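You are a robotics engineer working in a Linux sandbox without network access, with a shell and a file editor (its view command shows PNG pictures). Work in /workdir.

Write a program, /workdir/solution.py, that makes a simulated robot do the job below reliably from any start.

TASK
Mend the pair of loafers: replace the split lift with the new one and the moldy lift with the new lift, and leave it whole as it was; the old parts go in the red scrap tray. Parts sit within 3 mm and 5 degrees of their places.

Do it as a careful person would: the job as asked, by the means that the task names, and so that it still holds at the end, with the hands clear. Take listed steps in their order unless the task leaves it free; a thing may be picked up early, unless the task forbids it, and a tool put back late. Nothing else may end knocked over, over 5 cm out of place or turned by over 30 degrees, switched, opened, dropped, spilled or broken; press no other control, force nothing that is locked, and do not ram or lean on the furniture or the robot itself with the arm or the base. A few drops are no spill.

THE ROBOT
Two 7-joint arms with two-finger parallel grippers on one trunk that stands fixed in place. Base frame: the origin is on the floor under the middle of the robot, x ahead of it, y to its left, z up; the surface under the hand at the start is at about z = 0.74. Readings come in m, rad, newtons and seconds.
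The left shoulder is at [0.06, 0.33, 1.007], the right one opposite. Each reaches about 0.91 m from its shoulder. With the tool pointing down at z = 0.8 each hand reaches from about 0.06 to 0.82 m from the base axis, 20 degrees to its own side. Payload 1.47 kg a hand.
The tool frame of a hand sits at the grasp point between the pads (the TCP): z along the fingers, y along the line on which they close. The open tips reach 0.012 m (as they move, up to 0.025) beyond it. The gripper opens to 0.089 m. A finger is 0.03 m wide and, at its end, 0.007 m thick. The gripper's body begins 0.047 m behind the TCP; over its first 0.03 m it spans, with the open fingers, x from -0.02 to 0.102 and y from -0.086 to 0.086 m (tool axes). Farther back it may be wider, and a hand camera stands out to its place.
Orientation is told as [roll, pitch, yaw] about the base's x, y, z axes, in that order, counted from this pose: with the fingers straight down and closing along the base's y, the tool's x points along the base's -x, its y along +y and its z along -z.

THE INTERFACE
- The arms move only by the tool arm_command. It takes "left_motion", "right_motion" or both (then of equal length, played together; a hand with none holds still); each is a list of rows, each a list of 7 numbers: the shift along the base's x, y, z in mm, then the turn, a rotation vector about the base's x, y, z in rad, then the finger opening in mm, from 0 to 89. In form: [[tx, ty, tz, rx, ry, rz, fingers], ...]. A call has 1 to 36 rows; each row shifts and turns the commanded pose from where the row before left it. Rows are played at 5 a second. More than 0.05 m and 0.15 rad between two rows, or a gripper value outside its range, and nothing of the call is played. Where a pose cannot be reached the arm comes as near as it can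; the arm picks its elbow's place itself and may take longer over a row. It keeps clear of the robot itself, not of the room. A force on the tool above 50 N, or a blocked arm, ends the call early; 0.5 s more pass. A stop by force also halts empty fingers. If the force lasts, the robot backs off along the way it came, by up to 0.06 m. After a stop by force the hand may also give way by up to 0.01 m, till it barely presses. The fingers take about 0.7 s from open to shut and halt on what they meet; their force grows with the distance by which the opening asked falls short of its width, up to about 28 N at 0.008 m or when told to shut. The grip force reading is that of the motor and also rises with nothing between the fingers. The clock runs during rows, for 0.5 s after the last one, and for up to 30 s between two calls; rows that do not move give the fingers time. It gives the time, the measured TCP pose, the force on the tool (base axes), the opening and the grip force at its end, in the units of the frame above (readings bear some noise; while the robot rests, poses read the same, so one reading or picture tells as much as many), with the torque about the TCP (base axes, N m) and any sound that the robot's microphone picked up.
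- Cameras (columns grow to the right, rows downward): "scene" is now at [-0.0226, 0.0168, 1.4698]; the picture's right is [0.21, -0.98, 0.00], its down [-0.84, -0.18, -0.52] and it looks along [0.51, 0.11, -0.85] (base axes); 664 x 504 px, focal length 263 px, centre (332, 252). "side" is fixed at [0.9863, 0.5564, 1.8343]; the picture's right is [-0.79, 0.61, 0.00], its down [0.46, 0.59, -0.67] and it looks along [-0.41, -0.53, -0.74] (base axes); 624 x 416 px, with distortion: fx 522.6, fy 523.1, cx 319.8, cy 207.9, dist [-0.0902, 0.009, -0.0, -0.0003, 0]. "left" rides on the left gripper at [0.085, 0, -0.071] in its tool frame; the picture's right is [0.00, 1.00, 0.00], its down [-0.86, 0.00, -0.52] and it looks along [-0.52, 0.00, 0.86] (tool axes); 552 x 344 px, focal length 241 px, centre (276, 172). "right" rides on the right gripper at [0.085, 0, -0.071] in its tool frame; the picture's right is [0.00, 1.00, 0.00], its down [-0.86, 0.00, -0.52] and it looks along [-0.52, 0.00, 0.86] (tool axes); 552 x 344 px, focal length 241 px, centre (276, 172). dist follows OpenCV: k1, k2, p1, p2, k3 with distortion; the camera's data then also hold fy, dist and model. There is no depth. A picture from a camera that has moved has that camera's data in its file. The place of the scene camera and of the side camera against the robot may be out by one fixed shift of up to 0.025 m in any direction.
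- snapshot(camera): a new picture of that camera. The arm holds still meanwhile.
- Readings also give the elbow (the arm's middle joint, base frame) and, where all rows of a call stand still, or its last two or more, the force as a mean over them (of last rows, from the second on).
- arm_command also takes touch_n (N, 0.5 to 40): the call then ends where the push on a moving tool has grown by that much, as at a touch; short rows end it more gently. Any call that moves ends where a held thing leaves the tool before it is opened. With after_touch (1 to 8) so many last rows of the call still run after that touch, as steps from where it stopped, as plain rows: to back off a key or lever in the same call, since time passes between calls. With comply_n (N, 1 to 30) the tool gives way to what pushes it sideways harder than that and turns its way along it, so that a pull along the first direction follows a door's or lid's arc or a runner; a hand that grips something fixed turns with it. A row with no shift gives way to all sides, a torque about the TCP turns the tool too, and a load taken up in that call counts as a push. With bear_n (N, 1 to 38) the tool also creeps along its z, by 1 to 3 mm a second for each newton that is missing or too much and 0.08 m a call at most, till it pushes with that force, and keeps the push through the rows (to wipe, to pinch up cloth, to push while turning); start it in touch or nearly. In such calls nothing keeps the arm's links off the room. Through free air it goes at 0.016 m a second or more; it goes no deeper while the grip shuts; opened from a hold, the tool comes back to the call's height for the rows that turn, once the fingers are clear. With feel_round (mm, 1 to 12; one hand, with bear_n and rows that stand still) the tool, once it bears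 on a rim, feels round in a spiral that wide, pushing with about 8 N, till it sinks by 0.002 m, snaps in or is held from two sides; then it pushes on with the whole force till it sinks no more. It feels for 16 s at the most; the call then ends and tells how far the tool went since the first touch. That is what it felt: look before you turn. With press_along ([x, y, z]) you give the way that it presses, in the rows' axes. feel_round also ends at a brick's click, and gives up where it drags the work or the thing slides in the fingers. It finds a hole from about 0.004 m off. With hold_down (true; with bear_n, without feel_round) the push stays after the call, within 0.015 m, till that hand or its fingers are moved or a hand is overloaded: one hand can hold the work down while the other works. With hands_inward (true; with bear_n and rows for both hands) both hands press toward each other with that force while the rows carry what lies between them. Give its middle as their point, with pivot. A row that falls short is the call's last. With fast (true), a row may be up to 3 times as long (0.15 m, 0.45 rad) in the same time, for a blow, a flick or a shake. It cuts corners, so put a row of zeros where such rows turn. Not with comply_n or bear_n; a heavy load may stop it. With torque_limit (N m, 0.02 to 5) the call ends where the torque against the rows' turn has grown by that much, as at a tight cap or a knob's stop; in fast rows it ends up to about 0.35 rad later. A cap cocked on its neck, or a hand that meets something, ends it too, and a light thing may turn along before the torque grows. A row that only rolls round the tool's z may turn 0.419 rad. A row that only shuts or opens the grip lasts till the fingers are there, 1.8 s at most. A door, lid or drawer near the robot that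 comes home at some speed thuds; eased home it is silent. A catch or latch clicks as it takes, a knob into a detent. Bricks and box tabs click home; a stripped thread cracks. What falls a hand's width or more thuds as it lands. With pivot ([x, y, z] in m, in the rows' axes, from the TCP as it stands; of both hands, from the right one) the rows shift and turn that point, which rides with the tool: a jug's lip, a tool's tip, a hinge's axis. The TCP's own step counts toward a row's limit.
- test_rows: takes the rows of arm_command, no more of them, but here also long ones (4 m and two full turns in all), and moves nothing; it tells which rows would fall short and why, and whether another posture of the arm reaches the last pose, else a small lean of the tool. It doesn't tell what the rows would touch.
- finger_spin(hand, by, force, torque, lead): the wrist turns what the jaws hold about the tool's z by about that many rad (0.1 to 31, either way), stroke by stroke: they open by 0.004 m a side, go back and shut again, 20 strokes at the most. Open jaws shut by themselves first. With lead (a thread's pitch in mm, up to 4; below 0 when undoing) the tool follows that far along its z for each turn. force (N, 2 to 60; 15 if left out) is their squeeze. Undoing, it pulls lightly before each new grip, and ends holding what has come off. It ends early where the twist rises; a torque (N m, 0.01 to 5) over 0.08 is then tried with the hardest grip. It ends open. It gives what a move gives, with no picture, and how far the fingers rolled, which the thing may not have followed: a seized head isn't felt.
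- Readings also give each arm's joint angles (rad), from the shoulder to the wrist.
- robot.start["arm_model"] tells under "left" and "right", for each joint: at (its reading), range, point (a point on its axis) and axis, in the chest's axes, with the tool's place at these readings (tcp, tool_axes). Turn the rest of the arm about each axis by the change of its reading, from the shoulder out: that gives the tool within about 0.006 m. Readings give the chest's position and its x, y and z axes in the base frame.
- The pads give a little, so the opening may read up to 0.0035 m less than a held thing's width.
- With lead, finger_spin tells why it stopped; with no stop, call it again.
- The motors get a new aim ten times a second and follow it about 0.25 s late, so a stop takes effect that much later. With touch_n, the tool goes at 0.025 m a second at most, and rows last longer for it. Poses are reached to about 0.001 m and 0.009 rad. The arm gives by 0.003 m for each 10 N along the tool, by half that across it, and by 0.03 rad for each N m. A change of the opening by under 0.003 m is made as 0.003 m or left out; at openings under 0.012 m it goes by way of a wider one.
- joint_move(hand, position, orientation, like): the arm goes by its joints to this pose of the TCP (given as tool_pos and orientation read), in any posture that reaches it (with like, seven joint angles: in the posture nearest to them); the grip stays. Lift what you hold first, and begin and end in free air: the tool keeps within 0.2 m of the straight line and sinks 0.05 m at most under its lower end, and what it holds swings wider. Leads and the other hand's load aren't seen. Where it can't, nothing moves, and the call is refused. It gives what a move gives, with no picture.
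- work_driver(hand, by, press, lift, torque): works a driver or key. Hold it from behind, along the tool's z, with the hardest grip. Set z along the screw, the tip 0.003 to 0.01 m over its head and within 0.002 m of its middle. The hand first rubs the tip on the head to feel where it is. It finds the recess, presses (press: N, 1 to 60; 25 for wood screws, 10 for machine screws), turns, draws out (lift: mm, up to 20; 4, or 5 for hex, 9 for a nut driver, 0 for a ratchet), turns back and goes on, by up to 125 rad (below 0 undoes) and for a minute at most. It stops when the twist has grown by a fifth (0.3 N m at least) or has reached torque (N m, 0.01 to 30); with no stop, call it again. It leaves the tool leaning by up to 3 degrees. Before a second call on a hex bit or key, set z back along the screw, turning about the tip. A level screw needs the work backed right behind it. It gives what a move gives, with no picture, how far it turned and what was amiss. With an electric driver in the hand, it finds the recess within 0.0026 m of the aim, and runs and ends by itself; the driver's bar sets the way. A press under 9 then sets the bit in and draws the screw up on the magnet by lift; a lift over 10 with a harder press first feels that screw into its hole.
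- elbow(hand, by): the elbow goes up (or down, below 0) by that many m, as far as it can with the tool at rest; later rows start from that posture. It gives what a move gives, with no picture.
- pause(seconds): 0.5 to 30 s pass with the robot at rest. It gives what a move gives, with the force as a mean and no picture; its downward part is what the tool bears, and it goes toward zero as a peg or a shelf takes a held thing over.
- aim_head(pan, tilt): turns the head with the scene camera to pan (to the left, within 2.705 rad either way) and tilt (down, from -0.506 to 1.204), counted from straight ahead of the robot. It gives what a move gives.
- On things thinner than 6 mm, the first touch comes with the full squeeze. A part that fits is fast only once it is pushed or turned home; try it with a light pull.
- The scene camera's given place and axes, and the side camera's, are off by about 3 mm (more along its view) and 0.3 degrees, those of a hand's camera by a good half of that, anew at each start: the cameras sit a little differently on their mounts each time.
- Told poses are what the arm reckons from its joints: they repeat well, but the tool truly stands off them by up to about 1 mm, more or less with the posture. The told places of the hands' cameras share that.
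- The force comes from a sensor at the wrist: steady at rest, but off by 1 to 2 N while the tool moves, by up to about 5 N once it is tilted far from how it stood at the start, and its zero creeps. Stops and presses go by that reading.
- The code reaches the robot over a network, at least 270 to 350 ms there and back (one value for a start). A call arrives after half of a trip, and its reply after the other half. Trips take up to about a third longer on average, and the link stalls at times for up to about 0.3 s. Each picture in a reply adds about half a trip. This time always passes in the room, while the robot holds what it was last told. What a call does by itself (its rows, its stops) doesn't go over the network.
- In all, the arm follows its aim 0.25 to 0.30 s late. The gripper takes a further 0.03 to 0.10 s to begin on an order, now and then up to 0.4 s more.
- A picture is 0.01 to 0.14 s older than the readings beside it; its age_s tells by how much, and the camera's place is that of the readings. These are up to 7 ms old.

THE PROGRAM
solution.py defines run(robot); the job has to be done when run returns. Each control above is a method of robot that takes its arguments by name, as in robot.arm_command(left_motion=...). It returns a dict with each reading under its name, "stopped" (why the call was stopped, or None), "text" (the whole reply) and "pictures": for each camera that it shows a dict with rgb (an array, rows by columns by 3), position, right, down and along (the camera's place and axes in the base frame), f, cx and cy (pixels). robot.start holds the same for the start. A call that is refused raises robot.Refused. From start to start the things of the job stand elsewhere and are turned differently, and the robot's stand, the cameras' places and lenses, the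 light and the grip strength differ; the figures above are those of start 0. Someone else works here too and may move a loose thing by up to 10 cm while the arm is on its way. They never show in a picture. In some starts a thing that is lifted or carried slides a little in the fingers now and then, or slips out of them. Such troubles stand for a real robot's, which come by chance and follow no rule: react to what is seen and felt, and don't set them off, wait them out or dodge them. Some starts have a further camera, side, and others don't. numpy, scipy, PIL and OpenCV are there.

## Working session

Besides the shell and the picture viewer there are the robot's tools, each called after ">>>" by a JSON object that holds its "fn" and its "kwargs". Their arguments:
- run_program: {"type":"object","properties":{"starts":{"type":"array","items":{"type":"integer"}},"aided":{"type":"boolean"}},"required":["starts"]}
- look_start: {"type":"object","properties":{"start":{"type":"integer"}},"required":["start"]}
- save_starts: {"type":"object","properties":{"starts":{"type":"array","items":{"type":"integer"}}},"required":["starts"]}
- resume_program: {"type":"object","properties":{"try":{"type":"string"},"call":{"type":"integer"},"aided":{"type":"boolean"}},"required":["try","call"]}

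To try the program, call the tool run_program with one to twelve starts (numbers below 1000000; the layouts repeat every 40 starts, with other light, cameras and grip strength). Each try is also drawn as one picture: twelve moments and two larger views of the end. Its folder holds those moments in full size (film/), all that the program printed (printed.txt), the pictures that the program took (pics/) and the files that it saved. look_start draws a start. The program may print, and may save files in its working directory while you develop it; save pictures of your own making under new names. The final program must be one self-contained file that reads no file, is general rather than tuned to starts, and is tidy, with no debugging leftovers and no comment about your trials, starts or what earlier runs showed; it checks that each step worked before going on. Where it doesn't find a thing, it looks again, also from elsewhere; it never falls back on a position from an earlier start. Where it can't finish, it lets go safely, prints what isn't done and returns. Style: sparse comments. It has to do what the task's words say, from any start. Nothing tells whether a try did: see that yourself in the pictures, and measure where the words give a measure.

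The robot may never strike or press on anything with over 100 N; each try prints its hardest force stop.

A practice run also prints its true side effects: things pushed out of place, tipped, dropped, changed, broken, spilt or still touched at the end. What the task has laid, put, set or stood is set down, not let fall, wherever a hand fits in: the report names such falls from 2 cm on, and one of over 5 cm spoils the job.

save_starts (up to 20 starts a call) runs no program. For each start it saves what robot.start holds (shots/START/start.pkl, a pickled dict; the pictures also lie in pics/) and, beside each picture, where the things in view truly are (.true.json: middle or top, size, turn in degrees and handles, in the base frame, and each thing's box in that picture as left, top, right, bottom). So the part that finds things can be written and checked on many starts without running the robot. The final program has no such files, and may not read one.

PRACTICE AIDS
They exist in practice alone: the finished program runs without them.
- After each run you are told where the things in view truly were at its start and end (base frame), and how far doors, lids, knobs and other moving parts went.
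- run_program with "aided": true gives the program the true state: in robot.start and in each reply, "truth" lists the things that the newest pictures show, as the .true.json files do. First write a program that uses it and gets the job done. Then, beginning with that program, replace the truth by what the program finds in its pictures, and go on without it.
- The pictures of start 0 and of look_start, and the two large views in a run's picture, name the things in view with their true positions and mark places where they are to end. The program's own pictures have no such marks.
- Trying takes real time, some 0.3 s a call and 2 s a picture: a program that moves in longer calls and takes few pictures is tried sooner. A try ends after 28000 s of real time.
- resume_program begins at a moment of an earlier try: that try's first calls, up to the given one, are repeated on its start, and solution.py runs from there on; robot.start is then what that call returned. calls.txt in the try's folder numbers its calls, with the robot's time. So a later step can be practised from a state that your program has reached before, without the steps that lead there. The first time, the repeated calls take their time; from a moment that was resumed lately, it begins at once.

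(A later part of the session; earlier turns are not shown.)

View /tmp/ends.png

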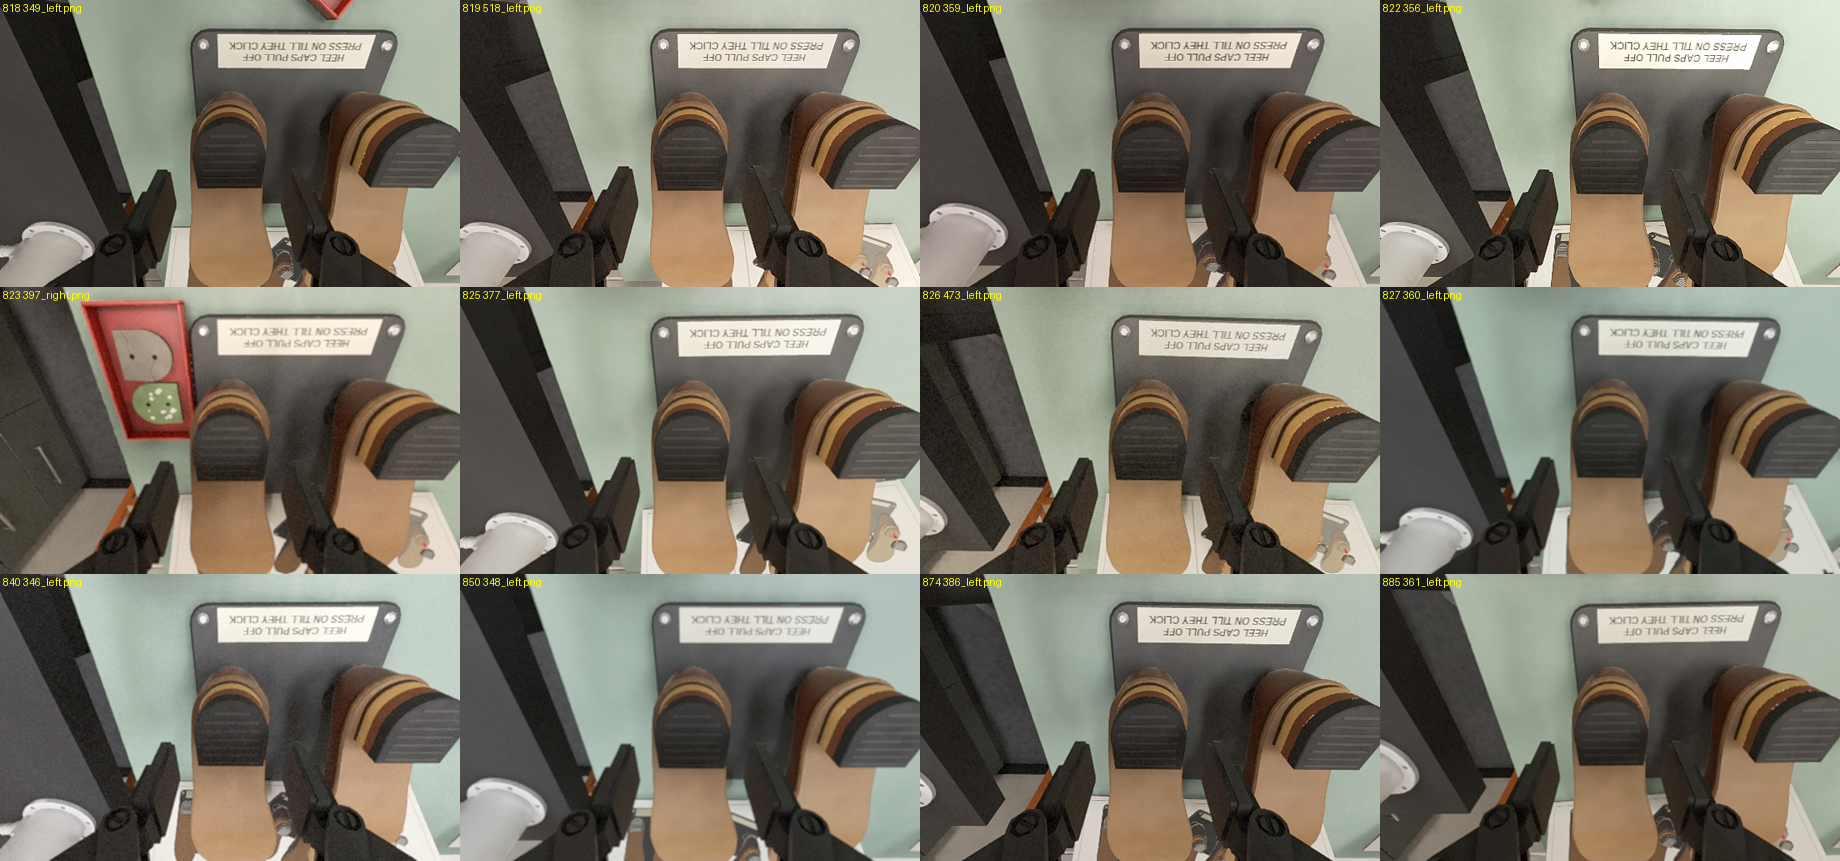

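View /tmp/m819.png

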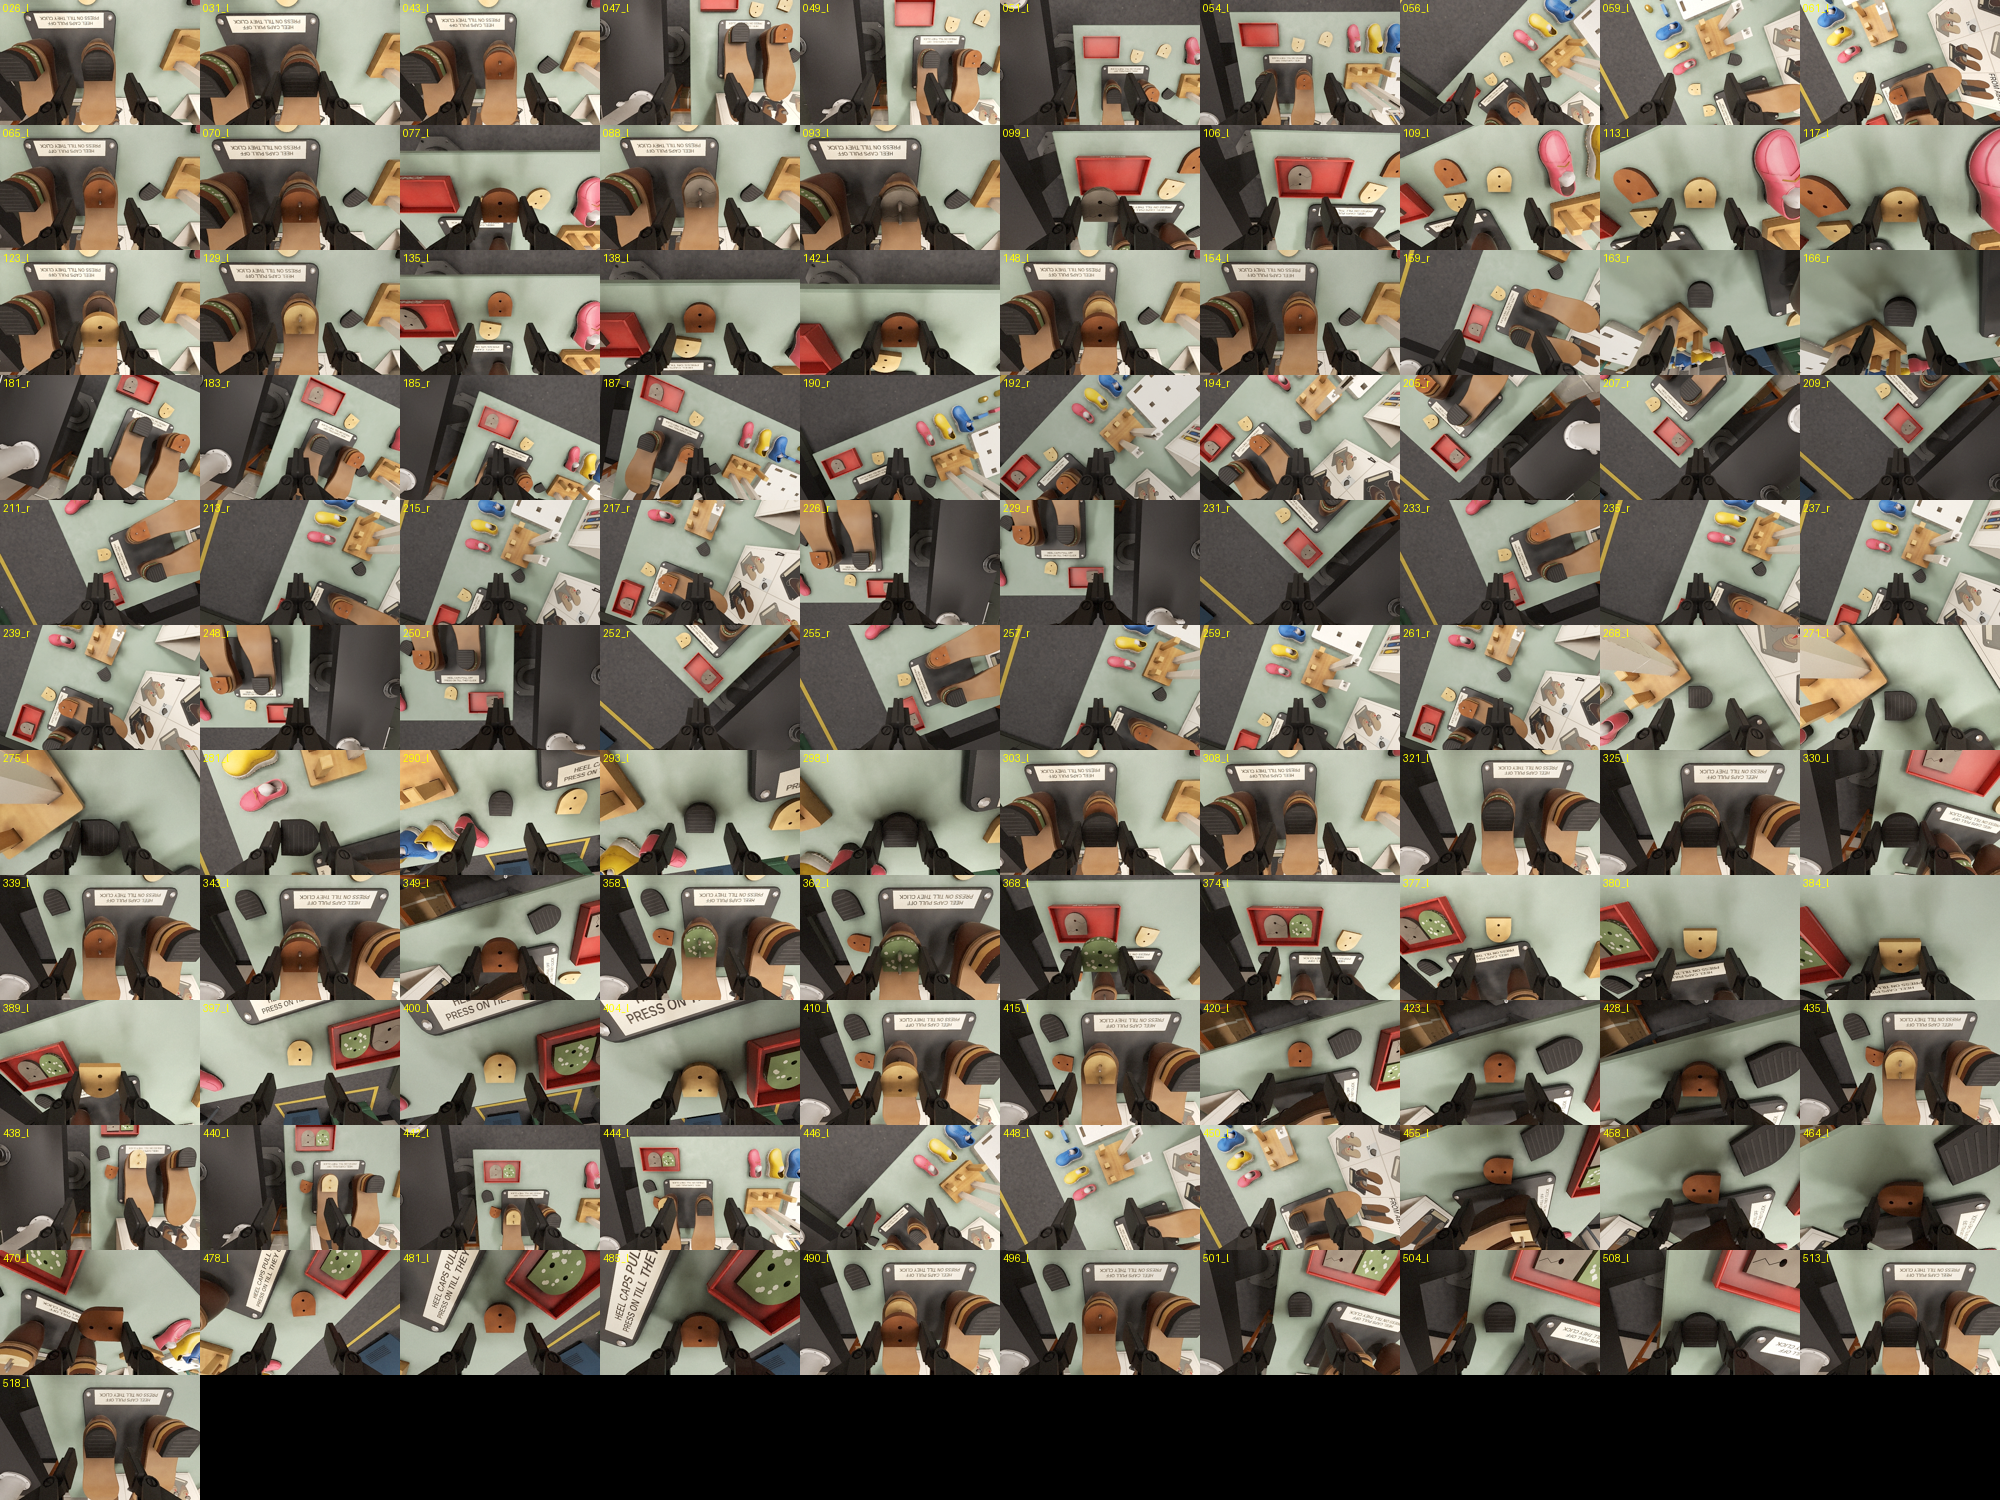

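View /tmp/m826.png

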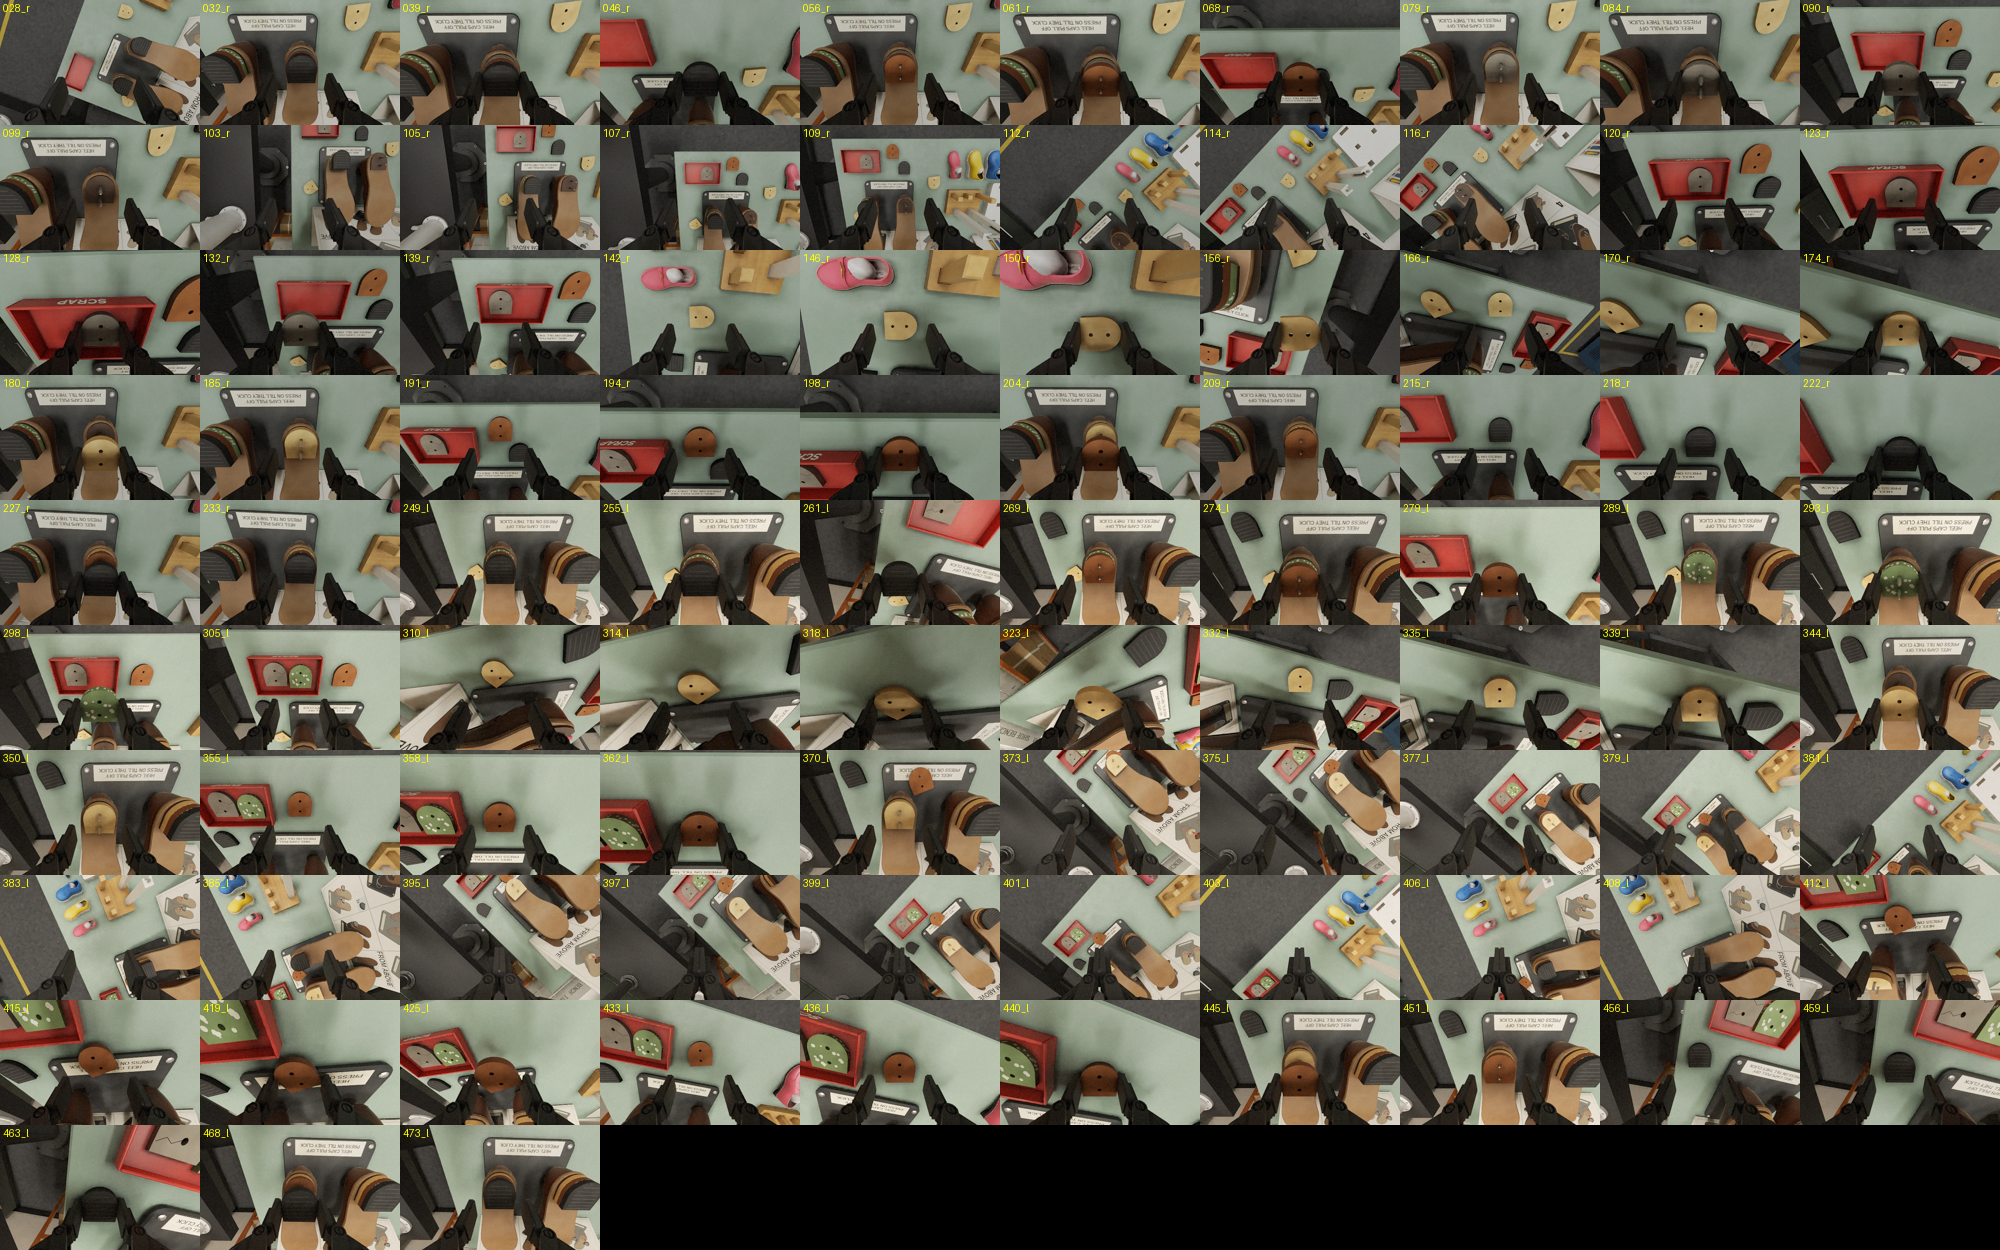

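```bash
cd /workdir && cmp solution.py bak/037/solution.py && echo same && python3 -m py_compile solution.py && echo compiles && grep -nE "open\(|imwrite|pickle|truth|np\.save|np\.load" solution.py; wc -l solution.py
```

```text
same
compiles
1585 solution.py
```

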